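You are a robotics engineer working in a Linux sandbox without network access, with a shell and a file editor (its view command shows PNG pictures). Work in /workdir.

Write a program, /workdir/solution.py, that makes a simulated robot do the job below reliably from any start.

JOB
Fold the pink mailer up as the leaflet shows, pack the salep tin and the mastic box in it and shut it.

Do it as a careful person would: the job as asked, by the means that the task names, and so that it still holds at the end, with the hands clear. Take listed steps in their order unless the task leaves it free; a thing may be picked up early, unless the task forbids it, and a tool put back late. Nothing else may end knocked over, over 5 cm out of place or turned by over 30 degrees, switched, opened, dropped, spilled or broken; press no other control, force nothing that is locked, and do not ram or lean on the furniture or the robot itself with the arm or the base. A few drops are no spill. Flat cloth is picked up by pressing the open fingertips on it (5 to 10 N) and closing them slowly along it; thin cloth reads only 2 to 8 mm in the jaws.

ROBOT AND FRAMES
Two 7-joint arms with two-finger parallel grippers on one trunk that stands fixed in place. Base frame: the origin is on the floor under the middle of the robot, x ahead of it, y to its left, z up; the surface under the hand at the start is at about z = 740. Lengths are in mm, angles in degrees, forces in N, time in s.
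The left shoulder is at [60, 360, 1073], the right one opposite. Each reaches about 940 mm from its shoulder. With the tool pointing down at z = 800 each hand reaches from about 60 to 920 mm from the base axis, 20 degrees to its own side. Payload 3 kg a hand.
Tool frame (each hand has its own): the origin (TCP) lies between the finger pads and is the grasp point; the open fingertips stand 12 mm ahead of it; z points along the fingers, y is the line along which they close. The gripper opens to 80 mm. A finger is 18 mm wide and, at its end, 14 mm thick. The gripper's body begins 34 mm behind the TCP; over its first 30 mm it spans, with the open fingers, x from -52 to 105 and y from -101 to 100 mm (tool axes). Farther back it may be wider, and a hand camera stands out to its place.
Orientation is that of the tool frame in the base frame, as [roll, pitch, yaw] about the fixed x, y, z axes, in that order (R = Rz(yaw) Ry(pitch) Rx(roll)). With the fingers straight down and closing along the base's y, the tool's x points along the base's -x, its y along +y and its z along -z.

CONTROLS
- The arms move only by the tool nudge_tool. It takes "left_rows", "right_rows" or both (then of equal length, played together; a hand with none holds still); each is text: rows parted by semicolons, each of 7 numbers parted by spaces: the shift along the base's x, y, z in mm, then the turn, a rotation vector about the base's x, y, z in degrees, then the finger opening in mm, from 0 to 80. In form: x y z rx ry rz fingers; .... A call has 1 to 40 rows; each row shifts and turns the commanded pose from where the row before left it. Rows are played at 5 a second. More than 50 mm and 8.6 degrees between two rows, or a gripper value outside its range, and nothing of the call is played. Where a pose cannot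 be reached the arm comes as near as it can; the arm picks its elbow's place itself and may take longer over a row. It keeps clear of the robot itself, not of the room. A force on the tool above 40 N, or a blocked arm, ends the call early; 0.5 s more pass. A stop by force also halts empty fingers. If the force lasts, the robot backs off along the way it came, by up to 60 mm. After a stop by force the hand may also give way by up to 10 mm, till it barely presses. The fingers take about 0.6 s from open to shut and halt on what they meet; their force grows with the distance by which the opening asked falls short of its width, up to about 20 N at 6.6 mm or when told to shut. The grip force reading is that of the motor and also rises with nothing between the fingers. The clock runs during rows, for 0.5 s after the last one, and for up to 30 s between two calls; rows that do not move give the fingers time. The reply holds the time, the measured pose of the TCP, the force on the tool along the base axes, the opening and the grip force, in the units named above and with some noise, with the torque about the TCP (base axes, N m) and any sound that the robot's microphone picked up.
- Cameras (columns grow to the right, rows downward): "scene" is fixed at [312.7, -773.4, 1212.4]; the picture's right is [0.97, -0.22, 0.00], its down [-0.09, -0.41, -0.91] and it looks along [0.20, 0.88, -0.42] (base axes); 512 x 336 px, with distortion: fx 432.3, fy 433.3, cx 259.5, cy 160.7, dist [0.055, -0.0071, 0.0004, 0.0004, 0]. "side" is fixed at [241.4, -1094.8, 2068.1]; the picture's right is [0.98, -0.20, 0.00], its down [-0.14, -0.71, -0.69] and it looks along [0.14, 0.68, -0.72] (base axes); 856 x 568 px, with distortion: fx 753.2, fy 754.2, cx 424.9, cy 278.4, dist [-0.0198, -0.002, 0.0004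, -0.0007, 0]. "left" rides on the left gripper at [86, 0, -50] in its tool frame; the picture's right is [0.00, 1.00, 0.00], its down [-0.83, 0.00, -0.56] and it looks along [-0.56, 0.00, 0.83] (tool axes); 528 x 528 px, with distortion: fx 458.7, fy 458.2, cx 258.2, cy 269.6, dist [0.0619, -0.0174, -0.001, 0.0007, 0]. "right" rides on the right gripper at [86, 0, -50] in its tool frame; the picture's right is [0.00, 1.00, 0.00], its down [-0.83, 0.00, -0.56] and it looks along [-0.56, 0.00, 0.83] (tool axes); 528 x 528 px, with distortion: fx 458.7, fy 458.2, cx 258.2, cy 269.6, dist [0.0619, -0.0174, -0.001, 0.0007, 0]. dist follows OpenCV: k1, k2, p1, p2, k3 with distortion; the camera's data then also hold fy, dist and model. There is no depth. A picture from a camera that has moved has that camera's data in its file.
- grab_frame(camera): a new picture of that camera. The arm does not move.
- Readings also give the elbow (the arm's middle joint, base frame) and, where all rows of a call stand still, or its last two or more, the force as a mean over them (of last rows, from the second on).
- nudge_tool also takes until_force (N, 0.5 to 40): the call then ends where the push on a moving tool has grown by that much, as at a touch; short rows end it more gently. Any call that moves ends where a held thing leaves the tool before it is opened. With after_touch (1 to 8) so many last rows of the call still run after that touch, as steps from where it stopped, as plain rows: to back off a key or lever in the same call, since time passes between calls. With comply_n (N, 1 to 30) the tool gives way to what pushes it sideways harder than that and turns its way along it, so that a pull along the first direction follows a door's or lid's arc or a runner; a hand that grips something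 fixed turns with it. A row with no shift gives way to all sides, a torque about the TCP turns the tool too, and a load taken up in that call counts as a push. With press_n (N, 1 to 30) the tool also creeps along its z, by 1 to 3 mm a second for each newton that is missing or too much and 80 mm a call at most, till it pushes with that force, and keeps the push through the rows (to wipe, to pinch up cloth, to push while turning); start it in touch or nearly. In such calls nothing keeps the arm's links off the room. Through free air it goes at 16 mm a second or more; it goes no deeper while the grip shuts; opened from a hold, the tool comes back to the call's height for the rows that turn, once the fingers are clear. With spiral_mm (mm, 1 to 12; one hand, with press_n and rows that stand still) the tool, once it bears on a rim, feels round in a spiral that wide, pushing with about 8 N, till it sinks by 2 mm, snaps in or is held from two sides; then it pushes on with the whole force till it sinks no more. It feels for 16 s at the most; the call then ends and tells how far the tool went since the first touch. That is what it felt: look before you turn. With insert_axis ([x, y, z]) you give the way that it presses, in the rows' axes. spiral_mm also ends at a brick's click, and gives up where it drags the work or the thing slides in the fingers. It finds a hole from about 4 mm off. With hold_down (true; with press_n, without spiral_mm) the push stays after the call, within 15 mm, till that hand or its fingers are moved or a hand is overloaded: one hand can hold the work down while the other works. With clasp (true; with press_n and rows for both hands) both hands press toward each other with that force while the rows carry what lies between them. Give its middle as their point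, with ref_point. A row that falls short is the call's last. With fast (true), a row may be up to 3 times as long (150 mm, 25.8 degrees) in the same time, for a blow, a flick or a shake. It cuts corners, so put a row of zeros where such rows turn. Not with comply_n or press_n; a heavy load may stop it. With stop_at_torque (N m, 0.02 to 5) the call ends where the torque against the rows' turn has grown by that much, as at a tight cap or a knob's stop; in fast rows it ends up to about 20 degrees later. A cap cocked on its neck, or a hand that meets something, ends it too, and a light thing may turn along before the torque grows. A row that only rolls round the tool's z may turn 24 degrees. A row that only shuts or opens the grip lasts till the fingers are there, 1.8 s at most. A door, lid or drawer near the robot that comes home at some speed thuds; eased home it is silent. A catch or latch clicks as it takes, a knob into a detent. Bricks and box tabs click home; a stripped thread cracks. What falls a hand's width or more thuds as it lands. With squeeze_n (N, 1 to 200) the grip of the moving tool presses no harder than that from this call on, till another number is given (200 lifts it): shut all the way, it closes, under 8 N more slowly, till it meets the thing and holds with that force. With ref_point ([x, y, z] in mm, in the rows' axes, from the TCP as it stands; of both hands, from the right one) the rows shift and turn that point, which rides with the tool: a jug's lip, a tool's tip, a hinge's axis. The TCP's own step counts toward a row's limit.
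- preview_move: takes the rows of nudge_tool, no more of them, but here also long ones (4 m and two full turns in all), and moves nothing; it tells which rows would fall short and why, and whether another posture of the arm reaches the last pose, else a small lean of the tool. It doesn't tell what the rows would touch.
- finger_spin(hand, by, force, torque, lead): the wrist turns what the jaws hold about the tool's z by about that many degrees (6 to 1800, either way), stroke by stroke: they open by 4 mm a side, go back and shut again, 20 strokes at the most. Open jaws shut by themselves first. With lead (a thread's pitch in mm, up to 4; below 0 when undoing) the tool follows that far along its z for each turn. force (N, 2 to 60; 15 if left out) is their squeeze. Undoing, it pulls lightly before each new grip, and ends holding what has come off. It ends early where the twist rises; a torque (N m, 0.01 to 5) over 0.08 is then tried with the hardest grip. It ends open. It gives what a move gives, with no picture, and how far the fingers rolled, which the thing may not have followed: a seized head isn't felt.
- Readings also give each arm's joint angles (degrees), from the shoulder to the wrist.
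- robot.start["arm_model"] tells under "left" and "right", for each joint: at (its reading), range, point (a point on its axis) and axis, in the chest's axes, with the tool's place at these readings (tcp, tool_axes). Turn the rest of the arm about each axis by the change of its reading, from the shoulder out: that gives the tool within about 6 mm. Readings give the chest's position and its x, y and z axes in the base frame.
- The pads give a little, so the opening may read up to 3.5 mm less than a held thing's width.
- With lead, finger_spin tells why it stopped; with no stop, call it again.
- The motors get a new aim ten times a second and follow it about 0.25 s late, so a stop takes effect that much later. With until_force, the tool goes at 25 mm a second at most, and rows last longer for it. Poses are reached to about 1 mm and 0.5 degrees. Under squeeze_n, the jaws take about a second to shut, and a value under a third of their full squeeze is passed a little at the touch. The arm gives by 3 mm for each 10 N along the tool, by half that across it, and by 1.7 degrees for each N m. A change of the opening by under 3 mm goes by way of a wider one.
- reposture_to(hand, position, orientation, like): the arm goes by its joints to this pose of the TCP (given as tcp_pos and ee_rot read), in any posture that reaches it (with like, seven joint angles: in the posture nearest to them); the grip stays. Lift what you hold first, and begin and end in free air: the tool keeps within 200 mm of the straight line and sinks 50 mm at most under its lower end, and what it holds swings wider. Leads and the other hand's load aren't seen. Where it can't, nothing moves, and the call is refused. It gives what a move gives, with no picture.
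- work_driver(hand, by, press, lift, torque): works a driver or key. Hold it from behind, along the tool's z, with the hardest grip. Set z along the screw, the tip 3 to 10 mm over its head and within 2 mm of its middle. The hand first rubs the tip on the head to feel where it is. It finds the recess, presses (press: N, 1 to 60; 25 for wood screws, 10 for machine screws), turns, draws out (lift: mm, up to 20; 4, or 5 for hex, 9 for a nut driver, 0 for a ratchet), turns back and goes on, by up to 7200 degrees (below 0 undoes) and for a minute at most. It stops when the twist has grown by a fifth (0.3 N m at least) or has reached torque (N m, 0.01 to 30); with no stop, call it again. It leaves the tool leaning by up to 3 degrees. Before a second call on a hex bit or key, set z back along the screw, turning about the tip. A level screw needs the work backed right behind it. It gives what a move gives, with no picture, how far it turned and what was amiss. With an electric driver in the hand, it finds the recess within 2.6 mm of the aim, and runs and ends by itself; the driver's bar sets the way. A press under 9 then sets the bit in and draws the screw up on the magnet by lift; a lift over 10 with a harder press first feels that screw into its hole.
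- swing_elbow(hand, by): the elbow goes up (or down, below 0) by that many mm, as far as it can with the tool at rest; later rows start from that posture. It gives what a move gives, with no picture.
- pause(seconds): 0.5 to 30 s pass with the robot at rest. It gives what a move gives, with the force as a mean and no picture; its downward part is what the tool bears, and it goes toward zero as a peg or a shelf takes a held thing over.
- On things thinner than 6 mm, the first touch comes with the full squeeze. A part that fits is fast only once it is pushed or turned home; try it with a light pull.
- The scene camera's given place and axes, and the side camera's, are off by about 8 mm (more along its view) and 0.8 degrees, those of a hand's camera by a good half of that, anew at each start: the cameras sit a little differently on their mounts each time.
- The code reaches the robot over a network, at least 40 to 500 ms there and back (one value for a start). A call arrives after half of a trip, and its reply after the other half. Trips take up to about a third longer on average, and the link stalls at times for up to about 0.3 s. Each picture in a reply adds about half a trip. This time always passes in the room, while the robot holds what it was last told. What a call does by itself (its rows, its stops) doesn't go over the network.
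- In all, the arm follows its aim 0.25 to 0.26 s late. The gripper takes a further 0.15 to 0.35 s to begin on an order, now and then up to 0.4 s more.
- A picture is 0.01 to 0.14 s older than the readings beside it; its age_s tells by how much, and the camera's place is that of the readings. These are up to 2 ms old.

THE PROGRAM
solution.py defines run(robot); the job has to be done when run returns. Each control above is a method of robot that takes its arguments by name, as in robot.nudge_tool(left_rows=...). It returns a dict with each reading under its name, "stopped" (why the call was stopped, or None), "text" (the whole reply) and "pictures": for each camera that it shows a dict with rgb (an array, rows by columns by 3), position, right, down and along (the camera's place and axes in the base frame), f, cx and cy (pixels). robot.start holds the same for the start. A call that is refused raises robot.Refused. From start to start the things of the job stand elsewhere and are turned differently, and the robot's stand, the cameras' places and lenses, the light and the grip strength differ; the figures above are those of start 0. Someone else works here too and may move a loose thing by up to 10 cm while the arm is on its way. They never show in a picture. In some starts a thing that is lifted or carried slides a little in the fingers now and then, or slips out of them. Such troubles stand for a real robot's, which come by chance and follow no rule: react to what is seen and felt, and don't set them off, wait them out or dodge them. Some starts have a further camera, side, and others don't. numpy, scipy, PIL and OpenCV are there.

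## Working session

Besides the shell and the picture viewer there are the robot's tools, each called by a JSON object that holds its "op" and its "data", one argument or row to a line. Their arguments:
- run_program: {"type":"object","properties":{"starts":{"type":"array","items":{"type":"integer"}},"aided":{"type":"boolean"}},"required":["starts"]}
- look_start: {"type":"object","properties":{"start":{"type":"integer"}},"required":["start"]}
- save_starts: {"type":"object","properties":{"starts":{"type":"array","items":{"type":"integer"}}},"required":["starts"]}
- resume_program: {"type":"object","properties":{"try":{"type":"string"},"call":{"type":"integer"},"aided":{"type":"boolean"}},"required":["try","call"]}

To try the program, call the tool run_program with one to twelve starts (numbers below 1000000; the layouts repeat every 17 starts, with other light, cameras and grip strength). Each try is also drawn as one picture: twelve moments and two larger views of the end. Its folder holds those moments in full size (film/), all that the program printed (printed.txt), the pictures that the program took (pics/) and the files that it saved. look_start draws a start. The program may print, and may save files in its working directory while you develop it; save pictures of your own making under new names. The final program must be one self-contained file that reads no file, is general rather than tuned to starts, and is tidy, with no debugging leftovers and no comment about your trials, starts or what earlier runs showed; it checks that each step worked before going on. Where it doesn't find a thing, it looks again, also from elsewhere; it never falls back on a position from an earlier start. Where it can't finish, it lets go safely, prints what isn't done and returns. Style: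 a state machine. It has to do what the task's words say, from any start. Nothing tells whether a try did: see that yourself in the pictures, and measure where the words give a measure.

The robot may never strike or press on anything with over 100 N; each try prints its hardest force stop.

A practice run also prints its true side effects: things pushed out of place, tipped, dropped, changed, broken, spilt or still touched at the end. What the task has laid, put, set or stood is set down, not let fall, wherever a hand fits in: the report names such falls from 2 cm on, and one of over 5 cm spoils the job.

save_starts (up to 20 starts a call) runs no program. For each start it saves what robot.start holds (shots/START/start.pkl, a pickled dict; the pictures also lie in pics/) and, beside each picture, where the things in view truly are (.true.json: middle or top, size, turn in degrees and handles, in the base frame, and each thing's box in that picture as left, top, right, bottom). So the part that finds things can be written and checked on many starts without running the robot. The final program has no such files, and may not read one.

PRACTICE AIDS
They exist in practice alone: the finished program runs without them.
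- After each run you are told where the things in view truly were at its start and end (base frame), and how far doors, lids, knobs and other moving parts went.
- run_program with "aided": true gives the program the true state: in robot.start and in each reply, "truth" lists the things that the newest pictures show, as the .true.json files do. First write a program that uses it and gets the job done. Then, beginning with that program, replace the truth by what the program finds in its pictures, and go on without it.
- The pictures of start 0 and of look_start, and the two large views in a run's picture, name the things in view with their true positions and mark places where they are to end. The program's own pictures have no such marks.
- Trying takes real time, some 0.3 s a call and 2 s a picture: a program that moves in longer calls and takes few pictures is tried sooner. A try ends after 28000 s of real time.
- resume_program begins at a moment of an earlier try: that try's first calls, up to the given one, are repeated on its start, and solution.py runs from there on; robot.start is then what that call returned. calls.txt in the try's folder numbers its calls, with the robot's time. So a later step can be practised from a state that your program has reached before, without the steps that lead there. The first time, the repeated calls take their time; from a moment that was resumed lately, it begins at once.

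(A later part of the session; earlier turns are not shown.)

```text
truly, parts that move: pink mailer tuck flap turns from 90 (shut) to 0 (open) degrees: -0 at the start, -25.8 to 117.8 on the way, 88.3 at the end; pink mailer right front ear turns from 90 (shut) to 0 (open) degrees: -0 at the start, -30.2 to 145 on the way, 89.5 at the end; pink mailer lid turns from 90 (shut) to 0 (open) degrees: -0 at the start, -42.4 to 91.2 on the way, 91.2 at the end; pink mailer right lid wing turns from 90 (shut) to 0 (open) degrees: 0 at the start, 0 to 155.5 on the way, 90 at the end; pink mailer left lid wing turns from 90 (shut) to 0 (open) degrees: 0 at the start, 0 to 156.2 on the way, 91.7 at the end; pink mailer right wall top turns from 90 (shut) to 0 (open) degrees: -0 at the start, -0.6 to 98 on the way, 85 at the end; pink mailer right inner wall turns from 90 (shut) to 0 (open) degrees: -0 at the start, -0.3 to 115 on the way, 94.3 at the end; pink mailer right outer wall turns from 90 (shut) to 0 (open) degrees: -0 at the start, -0 to 90.4 on the way, 89.5 at the end
The mailer is folded, packed and shut.

start 411: the program ran to its end; ended at 1112 s after 512 calls; force stops 1, the hardest at 40 N; side effects: none; picture: runs/067_start411/film.png
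truly, at the start (base frame, mm): pink mailer middle [558.0, -8.0, 741.0], turned -118.0 degrees; salep tin middle [528.0, 355.0, 748.0], turned 127.0 degrees; pink mailer inside top [562.0, -10.0, 743.0], turned -118.0 degrees; mastic box middle [531.0, -325.0, 748.0], turned -70.0 degrees; pink mailer left inner wall middle [645.0, 151.0, 741.0], turned to 0.0 degrees (shut 90.0, open 0.0); pink mailer left wall top middle [630.0, 123.0, 741.0], turned to 0.0 degrees (shut 90.0, open 0.0); pink mailer left front ear middle [536.0, 128.0, 741.0], turned to -0.0 degrees (shut 90.0, open 0.0); pink mailer left outer wall middle [614.0, 95.0, 741.0], turned to -0.0 degrees (shut 90.0, open 0.0); pink mailer left back ear middle [684.0, 48.0, 741.0], turned to 0.0 degrees (shut 90.0, open 0.0); pink mailer right inner wall middle [471.0, -168.0, 741.0], turned to 0.0 degrees (shut 90.0, open 0.0); pink mailer front wall middle [483.0, 32.0, 741.0], turned to 0.0 degrees (shut 90.0, open 0.0); pink mailer right wall top middle [487.0, -140.0, 741.0], turned to 0.0 degrees (shut 90.0, open 0.0); pink mailer right back ear middle [580.0, -145.0, 741.0], turned to 0.0 degrees (shut 90.0, open 0.0); pink mailer right outer wall middle [502.0, -112.0, 741.0], turned to -0.0 degrees (shut 90.0, open 0.0); pink mailer back wall middle [633.0, -49.0, 741.0], turned to -0.0 degrees (shut 90.0, open 0.0); pink mailer left lid wing middle [755.0, -3.0, 741.0], turned to 0.0 degrees (shut 90.0, open 0.0)
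truly, at the end (base frame, mm): pink mailer middle [496.0, -61.0, 741.0], turned -91.0 degrees; salep tin middle [500.0, -25.0, 751.0], turned 180.0 degrees; pink mailer inside top [500.0, -61.0, 743.0], turned -91.0 degrees; mastic box middle [498.0, -84.0, 751.0], turned -1.0 degrees; pink mailer right wall top middle [495.0, -146.0, 800.0], turned to 87.0 degrees (shut 90.0, open 0.0); pink mailer right outer wall middle [495.0, -149.0, 771.0], turned to 89.5 degrees (shut 90.0, open 0.0); pink mailer right back ear middle [526.0, -146.0, 769.0], turned to 89.5 degrees (shut 90.0, open 0.0); pink mailer right inner wall middle [495.0, -142.0, 771.0], turned to 92.3 degrees (shut 90.0, open 0.0); pink mailer right lid wing middle [496.0, -137.0, 776.0], turned to 91.5 degrees (shut 90.0, open 0.0); pink mailer right front ear middle [461.0, -146.0, 771.0], turned to 89.5 degrees (shut 90.0, open 0.0); pink mailer lid middle [496.0, -61.0, 797.0], turned to 91.4 degrees (shut 90.0, open 0.0); pink mailer back wall middle [552.0, -61.0, 771.0], turned to 91.0 degrees (shut 90.0, open 0.0); pink mailer tuck flap middle [442.0, -60.0, 769.0], turned to 88.1 degrees (shut 90.0, open 0.0); pink mailer front wall middle [437.0, -60.0, 770.0], turned to 85.6 degrees (shut 90.0, open 0.0); pink mailer left wall top middle [497.0, 24.0, 800.0], turned to 84.9 degrees (shut 90.0, open 0.0); pink mailer left outer wall middle [497.0, 28.0, 771.0], turned to 89.5 degrees (shut 90.0, open 0.0)
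truly, parts that move: pink mailer left inner wall turns from 90 (shut) to 0 (open) degrees: 0 at the start, -0.1 to 115.4 on the way, 94.4 at the end; pink mailer left wall top turns from 90 (shut) to 0 (open) degrees: 0 at the start, -0.3 to 98.1 on the way, 84.9 at the end; pink mailer left front ear turns from 90 (shut) to 0 (open) degrees: -0 at the start, -27.2 to 144.4 on the way, 89.5 at the end; pink mailer left outer wall turns from 90 (shut) to 0 (open) degrees: -0 at the start, -0.2 to 90.4 on the way, 89.5 at the end; pink mailer left back ear turns from 90 (shut) to 0 (open) degrees: 0 at the start, -30.3 to 142.9 on the way, 89.5 at the end; pink mailer right inner wall turns from 90 (shut) to 0 (open) degrees: 0 at the start, -0.3 to 115.4 on the way, 92.3 at the end; pink mailer front wall turns from 90 (shut) to 0 (open) degrees: 0 at the start, 0 to 147.8 on the way, 85.6 at the end; pink mailer right wall top turns from 90 (shut) to 0 (open) degrees: 0 at the start, -0.6 to 97.7 on the way, 87 at the end
Could not fold the front wall up: the look afterwards does not show it done.
The mailer is folded, packed and shut.

start 412: the program ran to its end; ended at 1023 s after 478 calls; force stops 0; side effects: none; picture: runs/067_start412/film.png
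truly, at the start (base frame, mm): pink mailer middle [564.0, 6.0, 741.0], turned -46.0 degrees; salep tin middle [504.0, 283.0, 748.0], turned -65.0 degrees; pink mailer inside top [567.0, 9.0, 743.0], turned -46.0 degrees; mastic box middle [443.0, -235.0, 748.0], turned 41.0 degrees; pink mailer right front ear middle [580.0, -131.0, 741.0], turned to -0.0 degrees (shut 90.0, open 0.0); pink mailer front wall middle [503.0, -53.0, 741.0], turned to 0.0 degrees (shut 90.0, open 0.0); pink mailer right outer wall middle [646.0, -78.0, 741.0], turned to -0.0 degrees (shut 90.0, open 0.0); pink mailer right wall top middle [668.0, -101.0, 741.0], turned to 0.0 degrees (shut 90.0, open 0.0); pink mailer right inner wall middle [691.0, -123.0, 741.0], turned to 0.0 degrees (shut 90.0, open 0.0); pink mailer right back ear middle [701.0, -13.0, 741.0], turned to 0.0 degrees (shut 90.0, open 0.0); pink mailer left front ear middle [427.0, 26.0, 741.0], turned to -0.0 degrees (shut 90.0, open 0.0); pink mailer back wall middle [625.0, 66.0, 741.0], turned to -0.0 degrees (shut 90.0, open 0.0); pink mailer left lid wing middle [617.0, 196.0, 741.0], turned to 0.0 degrees (shut 90.0, open 0.0); pink mailer left outer wall middle [482.0, 90.0, 741.0], turned to -0.0 degrees (shut 90.0, open 0.0); pink mailer left back ear middle [547.0, 144.0, 741.0], turned to 0.0 degrees (shut 90.0, open 0.0); pink mailer left inner wall middle [437.0, 136.0, 741.0], turned to 0.0 degrees (shut 90.0, open 0.0)
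truly, at the end (base frame, mm): pink mailer middle [495.0, 66.0, 741.0], turned -89.0 degrees; salep tin middle [501.0, 103.0, 751.0], turned 1.0 degrees; pink mailer inside top [499.0, 66.0, 743.0], turned -89.0 degrees; mastic box middle [499.0, 44.0, 751.0], turned 1.0 degrees; pink mailer left wall top middle [493.0, 151.0, 800.0], turned to 89.1 degrees (shut 90.0, open 0.0); pink mailer left back ear middle [524.0, 151.0, 769.0], turned to 89.5 degrees (shut 90.0, open 0.0); pink mailer left outer wall middle [493.0, 154.0, 771.0], turned to 89.5 degrees (shut 90.0, open 0.0); pink mailer left lid wing middle [494.0, 142.0, 776.0], turned to 91.8 degrees (shut 90.0, open 0.0); pink mailer left inner wall middle [493.0, 147.0, 771.0], turned to 90.2 degrees (shut 90.0, open 0.0); pink mailer left front ear middle [460.0, 150.0, 771.0], turned to 89.5 degrees (shut 90.0, open 0.0); pink mailer lid middle [495.0, 66.0, 797.0], turned to 91.1 degrees (shut 90.0, open 0.0); pink mailer back wall middle [550.0, 67.0, 771.0], turned to 91.2 degrees (shut 90.0, open 0.0); pink mailer tuck flap middle [441.0, 65.0, 769.0], turned to 88.3 degrees (shut 90.0, open 0.0); pink mailer front wall middle [436.0, 65.0, 770.0], turned to 86.6 degrees (shut 90.0, open 0.0); pink mailer right wall top middle [496.0, -20.0, 800.0], turned to 87.6 degrees (shut 90.0, open 0.0); pink mailer right outer wall middle [496.0, -23.0, 771.0], turned to 89.5 degrees (shut 90.0, open 0.0)
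truly, parts that move: pink mailer right front ear turns from 90 (shut) to 0 (open) degrees: -0 at the start, -27.8 to 146.4 on the way, 89.5 at the end; pink mailer front wall turns from 90 (shut) to 0 (open) degrees: 0 at the start, 0 to 148.3 on the way, 86.6 at the end; pink mailer right outer wall turns from 90 (shut) to 0 (open) degrees: -0 at the start, -0.1 to 90.4 on the way, 89.5 at the end; pink mailer right wall top turns from 90 (shut) to 0 (open) degrees: 0 at the start, -1.4 to 98.6 on the way, 87.6 at the end; pink mailer right inner wall turns from 90 (shut) to 0 (open) degrees: 0 at the start, -1 to 109.5 on the way, 91.6 at the end; pink mailer right back ear turns from 90 (shut) to 0 (open) degrees: 0 at the start, -31.1 to 142.8 on the way, 89.5 at the end; pink mailer left front ear turns from 90 (shut) to 0 (open) degrees: -0 at the start, -27.8 to 144.2 on the way, 89.5 at the end; pink mailer back wall turns from 90 (shut) to 0 (open) degrees: -0 at the start, -0 to 148.9 on the way, 91.2 at the end
The mailer is folded, packed and shut.

start 413: the program ran to its end; ended at 1042 s after 510 calls; force stops 0; side effects: none; picture: runs/067_start413/film.png
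truly, at the start (base frame, mm): pink mailer middle [547.0, -9.0, 741.0], turned -127.0 degrees; salep tin middle [637.0, 336.0, 748.0], turned 74.0 degrees; pink mailer inside top [550.0, -11.0, 743.0], turned -127.0 degrees; mastic box middle [562.0, -356.0, 748.0], turned 74.0 degrees; pink mailer right back ear middle [548.0, -147.0, 741.0], turned to 0.0 degrees (shut 90.0, open 0.0); pink mailer right lid wing middle [624.0, -190.0, 741.0], turned to 0.0 degrees (shut 90.0, open 0.0); pink mailer right inner wall middle [437.0, -154.0, 741.0], turned to 0.0 degrees (shut 90.0, open 0.0); pink mailer right wall top middle [456.0, -129.0, 741.0], turned to 0.0 degrees (shut 90.0, open 0.0); pink mailer right outer wall middle [476.0, -103.0, 741.0], turned to -0.0 degrees (shut 90.0, open 0.0); pink mailer back wall middle [615.0, -61.0, 741.0], turned to -0.0 degrees (shut 90.0, open 0.0); pink mailer lid middle [682.0, -111.0, 741.0], turned to -0.0 degrees (shut 90.0, open 0.0); pink mailer right front ear middle [413.0, -46.0, 741.0], turned to -0.0 degrees (shut 90.0, open 0.0); pink mailer left inner wall middle [656.0, 136.0, 741.0], turned to 0.0 degrees (shut 90.0, open 0.0); pink mailer left front ear middle [545.0, 129.0, 741.0], turned to -0.0 degrees (shut 90.0, open 0.0); pink mailer left wall top middle [637.0, 111.0, 741.0], turned to 0.0 degrees (shut 90.0, open 0.0); pink mailer tuck flap middle [746.0, -159.0, 741.0], turned to -0.0 degrees (shut 90.0, open 0.0)
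truly, at the end (base frame, mm): pink mailer middle [498.0, -60.0, 741.0], turned -91.0 degrees; salep tin middle [506.0, -24.0, 751.0], turned -1.0 degrees; pink mailer inside top [502.0, -61.0, 743.0], turned -91.0 degrees; mastic box middle [503.0, -83.0, 751.0], turned -1.0 degrees; pink mailer right wall top middle [496.0, -146.0, 800.0], turned to 88.4 degrees (shut 90.0, open 0.0); pink mailer right back ear middle [527.0, -146.0, 769.0], turned to 89.5 degrees (shut 90.0, open 0.0); pink mailer right outer wall middle [496.0, -149.0, 771.0], turned to 89.5 degrees (shut 90.0, open 0.0); pink mailer right inner wall middle [496.0, -142.0, 771.0], turned to 90.9 degrees (shut 90.0, open 0.0); pink mailer right lid wing middle [497.0, -137.0, 776.0], turned to 91.8 degrees (shut 90.0, open 0.0); pink mailer right front ear middle [463.0, -145.0, 771.0], turned to 89.5 degrees (shut 90.0, open 0.0); pink mailer lid middle [499.0, -60.0, 797.0], turned to 91.3 degrees (shut 90.0, open 0.0); pink mailer back wall middle [554.0, -62.0, 771.0], turned to 91.1 degrees (shut 90.0, open 0.0); pink mailer tuck flap middle [445.0, -59.0, 769.0], turned to 88.1 degrees (shut 90.0, open 0.0); pink mailer front wall middle [440.0, -59.0, 770.0], turned to 85.6 degrees (shut 90.0, open 0.0); pink mailer left wall top middle [500.0, 25.0, 800.0], turned to 85.4 degrees (shut 90.0, open 0.0); pink mailer left outer wall middle [501.0, 28.0, 771.0], turned to 89.5 degrees (shut 90.0, open 0.0)
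truly, parts that move: pink mailer right back ear turns from 90 (shut) to 0 (open) degrees: 0 at the start, -29 to 142 on the way, 89.5 at the end; pink mailer right lid wing turns from 90 (shut) to 0 (open) degrees: 0 at the start, 0 to 156.8 on the way, 91.8 at the end; pink mailer right inner wall turns from 90 (shut) to 0 (open) degrees: 0 at the start, -0.3 to 112.8 on the way, 90.9 at the end; pink mailer right wall top turns from 90 (shut) to 0 (open) degrees: 0 at the start, -0.7 to 97.5 on the way, 88.4 at the end; pink mailer right outer wall turns from 90 (shut) to 0 (open) degrees: -0 at the start, -0.5 to 90.4 on the way, 89.5 at the end; pink mailer back wall turns from 90 (shut) to 0 (open) degrees: -0 at the start, -0.1 to 148.6 on the way, 91.1 at the end; pink mailer lid turns from 90 (shut) to 0 (open) degrees: -0 at the start, -43.4 to 91.4 on the way, 91.3 at the end; pink mailer right front ear turns from 90 (shut) to 0 (open) degrees: -0 at the start, -24.4 to 144.8 on the way, 89.5 at the end
The mailer is folded, packed and shut.

start 414: the program ran to its end; ended at 963 s after 465 calls; force stops 0; side effects: none; picture: runs/067_start414/film.png
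truly, at the start (base frame, mm): pink mailer middle [534.0, -22.0, 741.0], turned 150.0 degrees; salep tin middle [535.0, 218.0, 748.0], turned 93.0 degrees; pink mailer inside top [532.0, -26.0, 743.0], turned 150.0 degrees; mastic box middle [455.0, -439.0, 748.0], turned 58.0 degrees; pink mailer front wall middle [577.0, 51.0, 741.0], turned to 0.0 degrees (shut 90.0, open 0.0); pink mailer left front ear middle [671.0, -5.0, 741.0], turned to -0.0 degrees (shut 90.0, open 0.0); pink mailer tuck flap middle [408.0, -238.0, 741.0], turned to -0.0 degrees (shut 90.0, open 0.0); pink mailer left lid wing middle [533.0, -219.0, 741.0], turned to 0.0 degrees (shut 90.0, open 0.0); pink mailer lid middle [448.0, -169.0, 741.0], turned to -0.0 degrees (shut 90.0, open 0.0); pink mailer right front ear middle [481.0, 106.0, 741.0], turned to -0.0 degrees (shut 90.0, open 0.0); pink mailer left back ear middle [586.0, -150.0, 741.0], turned to 0.0 degrees (shut 90.0, open 0.0); pink mailer left outer wall middle [635.0, -81.0, 741.0], turned to -0.0 degrees (shut 90.0, open 0.0); pink mailer back wall middle [491.0, -96.0, 741.0], turned to -0.0 degrees (shut 90.0, open 0.0); pink mailer left wall top middle [663.0, -98.0, 741.0], turned to 0.0 degrees (shut 90.0, open 0.0); pink mailer right lid wing middle [363.0, -120.0, 741.0], turned to 0.0 degrees (shut 90.0, open 0.0); pink mailer right outer wall middle [432.0, 37.0, 741.0], turned to -0.0 degrees (shut 90.0, open 0.0)
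truly, at the end (base frame, mm): pink mailer middle [492.0, -58.0, 741.0], turned -91.0 degrees; salep tin middle [499.0, -22.0, 751.0], turned 179.0 degrees; pink mailer inside top [496.0, -58.0, 743.0], turned -91.0 degrees; mastic box middle [495.0, -80.0, 751.0], turned 0.0 degrees; pink mailer right wall top middle [491.0, -144.0, 800.0], turned to 88.8 degrees (shut 90.0, open 0.0); pink mailer right back ear middle [522.0, -144.0, 769.0], turned to 89.5 degrees (shut 90.0, open 0.0); pink mailer right outer wall middle [491.0, -147.0, 771.0], turned to 89.5 degrees (shut 90.0, open 0.0); pink mailer right lid wing middle [492.0, -135.0, 776.0], turned to 90.9 degrees (shut 90.0, open 0.0); pink mailer right inner wall middle [491.0, -140.0, 771.0], turned to 90.5 degrees (shut 90.0, open 0.0); pink mailer right front ear middle [458.0, -143.0, 771.0], turned to 89.5 degrees (shut 90.0, open 0.0); pink mailer lid middle [493.0, -58.0, 797.0], turned to 91.1 degrees (shut 90.0, open 0.0); pink mailer back wall middle [548.0, -59.0, 771.0], turned to 91.3 degrees (shut 90.0, open 0.0); pink mailer left wall top middle [494.0, 27.0, 800.0], turned to 84.1 degrees (shut 90.0, open 0.0); pink mailer tuck flap middle [438.0, -58.0, 769.0], turned to 88.4 degrees (shut 90.0, open 0.0); pink mailer front wall middle [434.0, -57.0, 770.0], turned to 85.8 degrees (shut 90.0, open 0.0); pink mailer left outer wall middle [494.0, 30.0, 771.0], turned to 89.5 degrees (shut 90.0, open 0.0)
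truly, parts that move: pink mailer front wall turns from 90 (shut) to 0 (open) degrees: 0 at the start, 0 to 147.9 on the way, 85.8 at the end; pink mailer left front ear turns from 90 (shut) to 0 (open) degrees: -0 at the start, -27 to 144.9 on the way, 89.5 at the end; pink mailer tuck flap turns from 90 (shut) to 0 (open) degrees: -0 at the start, -25.1 to 119.3 on the way, 88.4 at the end; pink mailer left lid wing turns from 90 (shut) to 0 (open) degrees: 0 at the start, 0 to 156.7 on the way, 90.9 at the end; pink mailer lid turns from 90 (shut) to 0 (open) degrees: -0 at the start, -44.2 to 91.1 on the way, 91.1 at the end; pink mailer right front ear turns from 90 (shut) to 0 (open) degrees: -0 at the start, -27 to 146.3 on the way, 89.5 at the end; pink mailer left back ear turns from 90 (shut) to 0 (open) degrees: 0 at the start, -33.5 to 142 on the way, 89.5 at the end; pink mailer left outer wall turns from 90 (shut) to 0 (open) degrees: -0 at the start, -0.5 to 90.4 on the way, 89.5 at the end
The mailer is folded, packed and shut.

start 415: the program ran to its end; ended at 1166 s after 534 calls; force stops 0; side effects: none; picture: runs/067_start415/film.png
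truly, at the start (base frame, mm): pink mailer middle [586.0, 116.0, 741.0], turned -126.0 degrees; salep tin middle [474.0, 419.0, 748.0], turned 127.0 degrees; pink mailer inside top [590.0, 113.0, 743.0], turned -126.0 degrees; mastic box middle [498.0, -180.0, 748.0], turned 18.0 degrees; pink mailer right lid wing middle [667.0, -64.0, 741.0], turned to 0.0 degrees (shut 90.0, open 0.0); pink mailer right back ear middle [590.0, -23.0, 741.0], turned to 0.0 degrees (shut 90.0, open 0.0); pink mailer right inner wall middle [480.0, -31.0, 741.0], turned to 0.0 degrees (shut 90.0, open 0.0); pink mailer right wall top middle [498.0, -6.0, 741.0], turned to 0.0 degrees (shut 90.0, open 0.0); pink mailer left front ear middle [583.0, 254.0, 741.0], turned to -0.0 degrees (shut 90.0, open 0.0); pink mailer right outer wall middle [517.0, 20.0, 741.0], turned to -0.0 degrees (shut 90.0, open 0.0); pink mailer front wall middle [517.0, 166.0, 741.0], turned to 0.0 degrees (shut 90.0, open 0.0); pink mailer lid middle [724.0, 16.0, 741.0], turned to -0.0 degrees (shut 90.0, open 0.0); pink mailer tuck flap middle [788.0, -31.0, 741.0], turned to -0.0 degrees (shut 90.0, open 0.0); pink mailer back wall middle [656.0, 65.0, 741.0], turned to -0.0 degrees (shut 90.0, open 0.0); pink mailer left outer wall middle [655.0, 211.0, 741.0], turned to -0.0 degrees (shut 90.0, open 0.0); pink mailer left wall top middle [674.0, 237.0, 741.0], turned to 0.0 degrees (shut 90.0, open 0.0)
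truly, at the end (base frame, mm): pink mailer middle [527.0, -59.0, 741.0], turned -92.0 degrees; salep tin middle [534.0, -23.0, 751.0], turned 178.0 degrees; mastic box middle [532.0, -81.0, 751.0], turned -2.0 degrees; pink mailer right wall top middle [524.0, -144.0, 800.0], turned to 89.0 degrees (shut 90.0, open 0.0); pink mailer right outer wall middle [524.0, -148.0, 771.0], turned to 89.5 degrees (shut 90.0, open 0.0); pink mailer right lid wing middle [525.0, -136.0, 776.0], turned to 90.4 degrees (shut 90.0, open 0.0); pink mailer right inner wall middle [524.0, -141.0, 771.0], turned to 90.3 degrees (shut 90.0, open 0.0); pink mailer right front ear middle [491.0, -143.0, 771.0], turned to 89.5 degrees (shut 90.0, open 0.0); pink mailer lid middle [528.0, -59.0, 797.0], turned to 91.2 degrees (shut 90.0, open 0.0); pink mailer back wall middle [583.0, -61.0, 771.0], turned to 91.2 degrees (shut 90.0, open 0.0); pink mailer tuck flap middle [474.0, -57.0, 769.0], turned to 88.3 degrees (shut 90.0, open 0.0); pink mailer front wall middle [469.0, -57.0, 770.0], turned to 86.6 degrees (shut 90.0, open 0.0); pink mailer left wall top middle [531.0, 26.0, 800.0], turned to 85.1 degrees (shut 90.0, open 0.0); pink mailer left outer wall middle [531.0, 29.0, 771.0], turned to 89.5 degrees (shut 90.0, open 0.0); pink mailer left front ear middle [497.0, 27.0, 771.0], turned to 89.5 degrees (shut 90.0, open 0.0); pink mailer left back ear middle [562.0, 25.0, 769.0], turned to 89.5 degrees (shut 90.0, open 0.0)
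truly, parts that move: pink mailer right lid wing turns from 90 (shut) to 0 (open) degrees: 0 at the start, 0 to 154 on the way, 90.4 at the end; pink mailer right back ear turns from 90 (shut) to 0 (open) degrees: 0 at the start, -30 to 143.1 on the way, 89.5 at the end; pink mailer right inner wall turns from 90 (shut) to 0 (open) degrees: 0 at the start, -0.3 to 110.4 on the way, 90.3 at the end; pink mailer right wall top turns from 90 (shut) to 0 (open) degrees: 0 at the start, -0.6 to 99 on the way, 89 at the end; pink mailer left front ear turns from 90 (shut) to 0 (open) degrees: -0 at the start, -28 to 144.7 on the way, 89.5 at the end; pink mailer right outer wall turns from 90 (shut) to 0 (open) degrees: -0 at the start, -0.5 to 90.4 on the way, 89.5 at the end; pink mailer front wall turns from 90 (shut) to 0 (open) degrees: 0 at the start, 0 to 148.8 on the way, 86.6 at the end; pink mailer lid turns from 90 (shut) to 0 (open) degrees: -0 at the start, -42.8 to 91.3 on the way, 91.2 at the end
Could not fold the first side wall: the walls are not between the fingers.
The mailer is folded, packed and shut.

start 416: the program ran to its end; ended at 1044 s after 475 calls; force stops 0; side effects: none; picture: runs/067_start416/film.png
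truly, at the start (base frame, mm): pink mailer middle [636.0, -12.0, 741.0], turned 10.0 degrees; salep tin middle [531.0, 414.0, 748.0], turned -121.0 degrees; pink mailer inside top [635.0, -8.0, 743.0], turned 10.0 degrees; mastic box middle [541.0, -232.0, 748.0], turned -79.0 degrees; pink mailer left front ear middle [543.0, -114.0, 741.0], turned to -0.0 degrees (shut 90.0, open 0.0); pink mailer front wall middle [651.0, -96.0, 741.0], turned to 0.0 degrees (shut 90.0, open 0.0); pink mailer tuck flap middle [591.0, 234.0, 741.0], turned to -0.0 degrees (shut 90.0, open 0.0); pink mailer lid middle [605.0, 155.0, 741.0], turned to -0.0 degrees (shut 90.0, open 0.0); pink mailer left outer wall middle [520.0, -33.0, 741.0], turned to -0.0 degrees (shut 90.0, open 0.0); pink mailer left lid wing middle [509.0, 138.0, 741.0], turned to 0.0 degrees (shut 90.0, open 0.0); pink mailer left wall top middle [489.0, -39.0, 741.0], turned to 0.0 degrees (shut 90.0, open 0.0); pink mailer left inner wall middle [457.0, -45.0, 741.0], turned to 0.0 degrees (shut 90.0, open 0.0); pink mailer right front ear middle [759.0, -75.0, 741.0], turned to -0.0 degrees (shut 90.0, open 0.0); pink mailer right lid wing middle [702.0, 174.0, 741.0], turned to 0.0 degrees (shut 90.0, open 0.0); pink mailer back wall middle [621.0, 73.0, 741.0], turned to -0.0 degrees (shut 90.0, open 0.0); pink mailer left back ear middle [513.0, 51.0, 741.0], turned to 0.0 degrees (shut 90.0, open 0.0)
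truly, at the end (base frame, mm): pink mailer middle [529.0, 64.0, 741.0], turned -89.0 degrees; salep tin middle [532.0, 102.0, 751.0], turned -179.0 degrees; pink mailer inside top [533.0, 64.0, 743.0], turned -89.0 degrees; mastic box middle [535.0, 41.0, 751.0], turned 1.0 degrees; pink mailer left wall top middle [527.0, 149.0, 800.0], turned to 84.2 degrees (shut 90.0, open 0.0); pink mailer left outer wall middle [527.0, 152.0, 771.0], turned to 89.5 degrees (shut 90.0, open 0.0); pink mailer left back ear middle [558.0, 150.0, 769.0], turned to 89.5 degrees (shut 90.0, open 0.0); pink mailer left inner wall middle [527.0, 145.0, 772.0], turned to 95.0 degrees (shut 90.0, open 0.0); pink mailer left lid wing middle [528.0, 140.0, 776.0], turned to 91.8 degrees (shut 90.0, open 0.0); pink mailer left front ear middle [494.0, 148.0, 771.0], turned to 89.5 degrees (shut 90.0, open 0.0); pink mailer lid middle [530.0, 64.0, 797.0], turned to 91.1 degrees (shut 90.0, open 0.0); pink mailer back wall middle [585.0, 65.0, 771.0], turned to 91.3 degrees (shut 90.0, open 0.0); pink mailer tuck flap middle [475.0, 63.0, 769.0], turned to 88.4 degrees (shut 90.0, open 0.0); pink mailer front wall middle [471.0, 62.0, 770.0], turned to 86.2 degrees (shut 90.0, open 0.0); pink mailer right wall top middle [531.0, -21.0, 800.0], turned to 83.0 degrees (shut 90.0, open 0.0); pink mailer right outer wall middle [532.0, -25.0, 771.0], turned to 89.5 degrees (shut 90.0, open 0.0)
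truly, parts that move: pink mailer left front ear turns from 90 (shut) to 0 (open) degrees: -0 at the start, -27.7 to 144.3 on the way, 89.5 at the end; pink mailer front wall turns from 90 (shut) to 0 (open) degrees: 0 at the start, 0 to 148.1 on the way, 86.2 at the end; pink mailer tuck flap turns from 90 (shut) to 0 (open) degrees: -0 at the start, -26 to 121.1 on the way, 88.4 at the end; pink mailer lid turns from 90 (shut) to 0 (open) degrees: -0 at the start, -42.2 to 91.2 on the way, 91.1 at the end; pink mailer left outer wall turns from 90 (shut) to 0 (open) degrees: -0 at the start, -0.8 to 90.4 on the way, 89.5 at the end; pink mailer left lid wing turns from 90 (shut) to 0 (open) degrees: 0 at the start, 0 to 157.8 on the way, 91.8 at the end; pink mailer left wall top turns from 90 (shut) to 0 (open) degrees: 0 at the start, -0.7 to 97.5 on the way, 84.2 at the end; pink mailer left inner wall turns from 90 (shut) to 0 (open) degrees: 0 at the start, -0.3 to 114.2 on the way, 95 at the end
The mailer is folded, packed and shut.

start 417: the program ran to its end; ended at 1028 s after 469 calls; force stops 1, the hardest at 40 N; side effects: none; picture: runs/067_start417/film.png
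truly, at the start (base frame, mm): pink mailer middle [505.0, -98.0, 741.0], turned -55.0 degrees; salep tin middle [405.0, 304.0, 748.0], turned -161.0 degrees; pink mailer inside top [508.0, -96.0, 743.0], turned -55.0 degrees; mastic box middle [366.0, -429.0, 748.0], turned 97.0 degrees; pink mailer left back ear middle [511.0, 40.0, 741.0], turned to 0.0 degrees (shut 90.0, open 0.0); pink mailer left lid wing middle [588.0, 80.0, 741.0], turned to 0.0 degrees (shut 90.0, open 0.0); pink mailer left inner wall middle [401.0, 51.0, 741.0], turned to 0.0 degrees (shut 90.0, open 0.0); pink mailer left wall top middle [419.0, 25.0, 741.0], turned to 0.0 degrees (shut 90.0, open 0.0); pink mailer left outer wall middle [438.0, -2.0, 741.0], turned to -0.0 degrees (shut 90.0, open 0.0); pink mailer right front ear middle [499.0, -236.0, 741.0], turned to -0.0 degrees (shut 90.0, open 0.0); pink mailer right inner wall middle [609.0, -247.0, 741.0], turned to 0.0 degrees (shut 90.0, open 0.0); pink mailer right wall top middle [591.0, -221.0, 741.0], turned to 0.0 degrees (shut 90.0, open 0.0); pink mailer right outer wall middle [572.0, -195.0, 741.0], turned to -0.0 degrees (shut 90.0, open 0.0); pink mailer lid middle [644.0, -1.0, 741.0], turned to -0.0 degrees (shut 90.0, open 0.0); pink mailer back wall middle [575.0, -49.0, 741.0], turned to -0.0 degrees (shut 90.0, open 0.0); pink mailer left front ear middle [373.0, -56.0, 741.0], turned to -0.0 degrees (shut 90.0, open 0.0)
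truly, at the end (base frame, mm): pink mailer middle [498.0, 59.0, 741.0], turned -91.0 degrees; salep tin middle [503.0, 96.0, 751.0], turned 179.0 degrees; pink mailer inside top [502.0, 58.0, 743.0], turned -91.0 degrees; mastic box middle [502.0, 37.0, 751.0], turned -1.0 degrees; pink mailer left wall top middle [499.0, 144.0, 800.0], turned to 87.3 degrees (shut 90.0, open 0.0); pink mailer left outer wall middle [499.0, 147.0, 771.0], turned to 89.5 degrees (shut 90.0, open 0.0); pink mailer left back ear middle [530.0, 143.0, 769.0], turned to 89.5 degrees (shut 90.0, open 0.0); pink mailer left inner wall middle [499.0, 140.0, 771.0], turned to 92.0 degrees (shut 90.0, open 0.0); pink mailer left lid wing middle [500.0, 135.0, 776.0], turned to 91.3 degrees (shut 90.0, open 0.0); pink mailer left front ear middle [466.0, 144.0, 771.0], turned to 89.5 degrees (shut 90.0, open 0.0); pink mailer lid middle [499.0, 59.0, 797.0], turned to 91.2 degrees (shut 90.0, open 0.0); pink mailer back wall middle [554.0, 58.0, 771.0], turned to 91.2 degrees (shut 90.0, open 0.0); pink mailer tuck flap middle [445.0, 59.0, 769.0], turned to 88.3 degrees (shut 90.0, open 0.0); pink mailer front wall middle [440.0, 59.0, 770.0], turned to 85.9 degrees (shut 90.0, open 0.0); pink mailer right wall top middle [498.0, -27.0, 800.0], turned to 83.1 degrees (shut 90.0, open 0.0); pink mailer right outer wall middle [498.0, -30.0, 771.0], turned to 89.5 degrees (shut 90.0, open 0.0)
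truly, parts that move: pink mailer left back ear turns from 90 (shut) to 0 (open) degrees: 0 at the start, -27.8 to 143.1 on the way, 89.5 at the end; pink mailer left lid wing turns from 90 (shut) to 0 (open) degrees: 0 at the start, 0 to 155.1 on the way, 91.3 at the end; pink mailer left inner wall turns from 90 (shut) to 0 (open) degrees: 0 at the start, -0.3 to 119.6 on the way, 92 at the end; pink mailer left wall top turns from 90 (shut) to 0 (open) degrees: 0 at the start, -0.6 to 98 on the way, 87.3 at the end; pink mailer left outer wall turns from 90 (shut) to 0 (open) degrees: -0 at the start, -0.6 to 90.4 on the way, 89.5 at the end; pink mailer right front ear turns from 90 (shut) to 0 (open) degrees: -0 at the start, -27.8 to 145 on the way, 89.5 at the end; pink mailer right inner wall turns from 90 (shut) to 0 (open) degrees: 0 at the start, 0 to 116.7 on the way, 96.2 at the end; pink mailer right wall top turns from 90 (shut) to 0 (open) degrees: 0 at the start, -0.3 to 97.9 on the way, 83.1 at the end
The mailer is folded, packed and shut.

start 418: the program ran to its end; ended at 1255 s after 533 calls; force stops 0; side effects: none; picture: runs/067_start418/film.png
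truly, at the start (base frame, mm): pink mailer middle [575.0, 128.0, 741.0], turned -163.0 degrees; salep tin middle [505.0, 453.0, 748.0], turned -89.0 degrees; pink mailer inside top [576.0, 125.0, 743.0], turned -163.0 degrees; mastic box middle [412.0, -145.0, 748.0], turned 135.0 degrees; pink mailer lid middle [625.0, -33.0, 741.0], turned to -0.0 degrees (shut 90.0, open 0.0); pink mailer right lid wing middle [532.0, -64.0, 741.0], turned to 0.0 degrees (shut 90.0, open 0.0); pink mailer tuck flap middle [649.0, -110.0, 741.0], turned to -0.0 degrees (shut 90.0, open 0.0); pink mailer back wall middle [600.0, 47.0, 741.0], turned to -0.0 degrees (shut 90.0, open 0.0); pink mailer right back ear middle [495.0, 15.0, 741.0], turned to 0.0 degrees (shut 90.0, open 0.0); pink mailer left lid wing middle [719.0, -5.0, 741.0], turned to 0.0 degrees (shut 90.0, open 0.0); pink mailer left back ear middle [705.0, 81.0, 741.0], turned to 0.0 degrees (shut 90.0, open 0.0); pink mailer right outer wall middle [463.0, 93.0, 741.0], turned to -0.0 degrees (shut 90.0, open 0.0); pink mailer right wall top middle [432.0, 84.0, 741.0], turned to 0.0 degrees (shut 90.0, open 0.0); pink mailer right front ear middle [445.0, 176.0, 741.0], turned to -0.0 degrees (shut 90.0, open 0.0); pink mailer left outer wall middle [687.0, 163.0, 741.0], turned to -0.0 degrees (shut 90.0, open 0.0); pink mailer front wall middle [549.0, 210.0, 741.0], turned to 0.0 degrees (shut 90.0, open 0.0)
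truly, at the end (base frame, mm): pink mailer middle [508.0, -59.0, 741.0], turned -90.0 degrees; salep tin middle [513.0, -25.0, 751.0], turned -1.0 degrees; pink mailer inside top [512.0, -59.0, 743.0], turned -90.0 degrees; mastic box middle [513.0, -83.0, 751.0], turned 179.0 degrees; pink mailer right wall top middle [507.0, -145.0, 800.0], turned to 84.2 degrees (shut 90.0, open 0.0); pink mailer right outer wall middle [507.0, -148.0, 771.0], turned to 89.5 degrees (shut 90.0, open 0.0); pink mailer right back ear middle [538.0, -145.0, 769.0], turned to 89.5 degrees (shut 90.0, open 0.0); pink mailer right inner wall middle [507.0, -141.0, 772.0], turned to 95.0 degrees (shut 90.0, open 0.0); pink mailer right lid wing middle [508.0, -136.0, 776.0], turned to 91.0 degrees (shut 90.0, open 0.0); pink mailer right front ear middle [473.0, -144.0, 771.0], turned to 89.5 degrees (shut 90.0, open 0.0); pink mailer lid middle [508.0, -59.0, 797.0], turned to 91.1 degrees (shut 90.0, open 0.0); pink mailer back wall middle [564.0, -60.0, 771.0], turned to 91.3 degrees (shut 90.0, open 0.0); pink mailer tuck flap middle [454.0, -59.0, 769.0], turned to 88.4 degrees (shut 90.0, open 0.0); pink mailer left wall top middle [509.0, 26.0, 800.0], turned to 86.7 degrees (shut 90.0, open 0.0); pink mailer front wall middle [449.0, -59.0, 770.0], turned to 85.6 degrees (shut 90.0, open 0.0); pink mailer left outer wall middle [509.0, 29.0, 771.0], turned to 89.5 degrees (shut 90.0, open 0.0)
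truly, parts that move: pink mailer lid turns from 90 (shut) to 0 (open) degrees: -0 at the start, -43.6 to 91.2 on the way, 91.1 at the end; pink mailer right lid wing turns from 90 (shut) to 0 (open) degrees: 0 at the start, 0 to 155.1 on the way, 91 at the end; pink mailer tuck flap turns from 90 (shut) to 0 (open) degrees: -0 at the start, -25.4 to 115.7 on the way, 88.4 at the end; pink mailer back wall turns from 90 (shut) to 0 (open) degrees: -0 at the start, -0.1 to 148.9 on the way, 91.3 at the end; pink mailer right back ear turns from 90 (shut) to 0 (open) degrees: 0 at the start, -30.5 to 140.8 on the way, 89.5 at the end; pink mailer left lid wing turns from 90 (shut) to 0 (open) degrees: 0 at the start, 0 to 159.5 on the way, 93 at the end; pink mailer left back ear turns from 90 (shut) to 0 (open) degrees: 0 at the start, -30.5 to 142.3 on the way, 89.5 at the end; pink mailer right outer wall turns from 90 (shut) to 0 (open) degrees: -0 at the start, -0.2 to 90.4 on the way, 89.5 at the end
Could not pack the salep tin: the salep tin slipped out of the fingers.
The mailer is folded, packed and shut.

start 419: the program ran to its end; ended at 1144 s after 495 calls; force stops 2, the hardest at 40 N; side effects: none; picture: runs/067_start419/film.png
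truly, at the start (base frame, mm): pink mailer middle [477.0, 75.0, 741.0], turned -30.0 degrees; salep tin middle [444.0, 423.0, 748.0], turned -39.0 degrees; pink mailer inside top [479.0, 78.0, 743.0], turned -30.0 degrees; mastic box middle [396.0, -109.0, 748.0], turned -28.0 degrees; pink mailer right front ear middle [529.0, -53.0, 741.0], turned to -0.0 degrees (shut 90.0, open 0.0); pink mailer front wall middle [434.0, 2.0, 741.0], turned to 0.0 degrees (shut 90.0, open 0.0); pink mailer right outer wall middle [578.0, 15.0, 741.0], turned to -0.0 degrees (shut 90.0, open 0.0); pink mailer right wall top middle [606.0, -1.0, 741.0], turned to 0.0 degrees (shut 90.0, open 0.0); pink mailer right inner wall middle [634.0, -17.0, 741.0], turned to 0.0 degrees (shut 90.0, open 0.0); pink mailer left lid wing middle [479.0, 272.0, 741.0], turned to 0.0 degrees (shut 90.0, open 0.0); pink mailer left front ear middle [340.0, 58.0, 741.0], turned to -0.0 degrees (shut 90.0, open 0.0); pink mailer right back ear middle [614.0, 92.0, 741.0], turned to 0.0 degrees (shut 90.0, open 0.0); pink mailer back wall middle [521.0, 149.0, 741.0], turned to -0.0 degrees (shut 90.0, open 0.0); pink mailer left back ear middle [425.0, 203.0, 741.0], turned to 0.0 degrees (shut 90.0, open 0.0); pink mailer left outer wall middle [376.0, 135.0, 741.0], turned to -0.0 degrees (shut 90.0, open 0.0); pink mailer tuck flap middle [604.0, 290.0, 741.0], turned to -0.0 degrees (shut 90.0, open 0.0)
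truly, at the end (base frame, mm): pink mailer middle [493.0, 60.0, 741.0], turned -88.0 degrees; salep tin middle [494.0, 97.0, 751.0], turned 2.0 degrees; pink mailer inside top [497.0, 60.0, 743.0], turned -88.0 degrees; mastic box middle [497.0, 37.0, 751.0], turned 1.0 degrees; pink mailer left wall top middle [490.0, 145.0, 800.0], turned to 88.7 degrees (shut 90.0, open 0.0); pink mailer left back ear middle [521.0, 146.0, 769.0], turned to 89.5 degrees (shut 90.0, open 0.0); pink mailer left outer wall middle [490.0, 148.0, 771.0], turned to 89.5 degrees (shut 90.0, open 0.0); pink mailer left lid wing middle [491.0, 136.0, 776.0], turned to 91.7 degrees (shut 90.0, open 0.0); pink mailer left inner wall middle [490.0, 141.0, 771.0], turned to 90.6 degrees (shut 90.0, open 0.0); pink mailer left front ear middle [457.0, 144.0, 771.0], turned to 89.5 degrees (shut 90.0, open 0.0); pink mailer lid middle [493.0, 60.0, 797.0], turned to 91.1 degrees (shut 90.0, open 0.0); pink mailer back wall middle [549.0, 62.0, 771.0], turned to 91.2 degrees (shut 90.0, open 0.0); pink mailer tuck flap middle [439.0, 58.0, 769.0], turned to 88.4 degrees (shut 90.0, open 0.0); pink mailer right wall top middle [495.0, -25.0, 800.0], turned to 85.6 degrees (shut 90.0, open 0.0); pink mailer front wall middle [435.0, 58.0, 770.0], turned to 86.5 degrees (shut 90.0, open 0.0); pink mailer right outer wall middle [495.0, -29.0, 771.0], turned to 89.5 degrees (shut 90.0, open 0.0)
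truly, parts that move: pink mailer right front ear turns from 90 (shut) to 0 (open) degrees: -0 at the start, -27.8 to 144.8 on the way, 89.5 at the end; pink mailer front wall turns from 90 (shut) to 0 (open) degrees: 0 at the start, 0 to 148.2 on the way, 86.5 at the end; pink mailer right outer wall turns from 90 (shut) to 0 (open) degrees: -0 at the start, -0.6 to 90.4 on the way, 89.5 at the end; pink mailer right wall top turns from 90 (shut) to 0 (open) degrees: 0 at the start, -0.3 to 98.5 on the way, 85.6 at the end; pink mailer right inner wall turns from 90 (shut) to 0 (open) degrees: 0 at the start, 0 to 111.8 on the way, 93.7 at the end; pink mailer left lid wing turns from 90 (shut) to 0 (open) degrees: 0 at the start, 0 to 162.6 on the way, 91.7 at the end; pink mailer left front ear turns from 90 (shut) to 0 (open) degrees: -0 at the start, -27.8 to 144.9 on the way, 89.5 at the end; pink mailer right back ear turns from 90 (shut) to 0 (open) degrees: 0 at the start, -27 to 141.5 on the way, 89.5 at the end
Could not turn the blank into place: a hand could not get along its way.
Could not fold the other wing: the look afterwards does not show it done.
The mailer is folded, packed and shut.
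```

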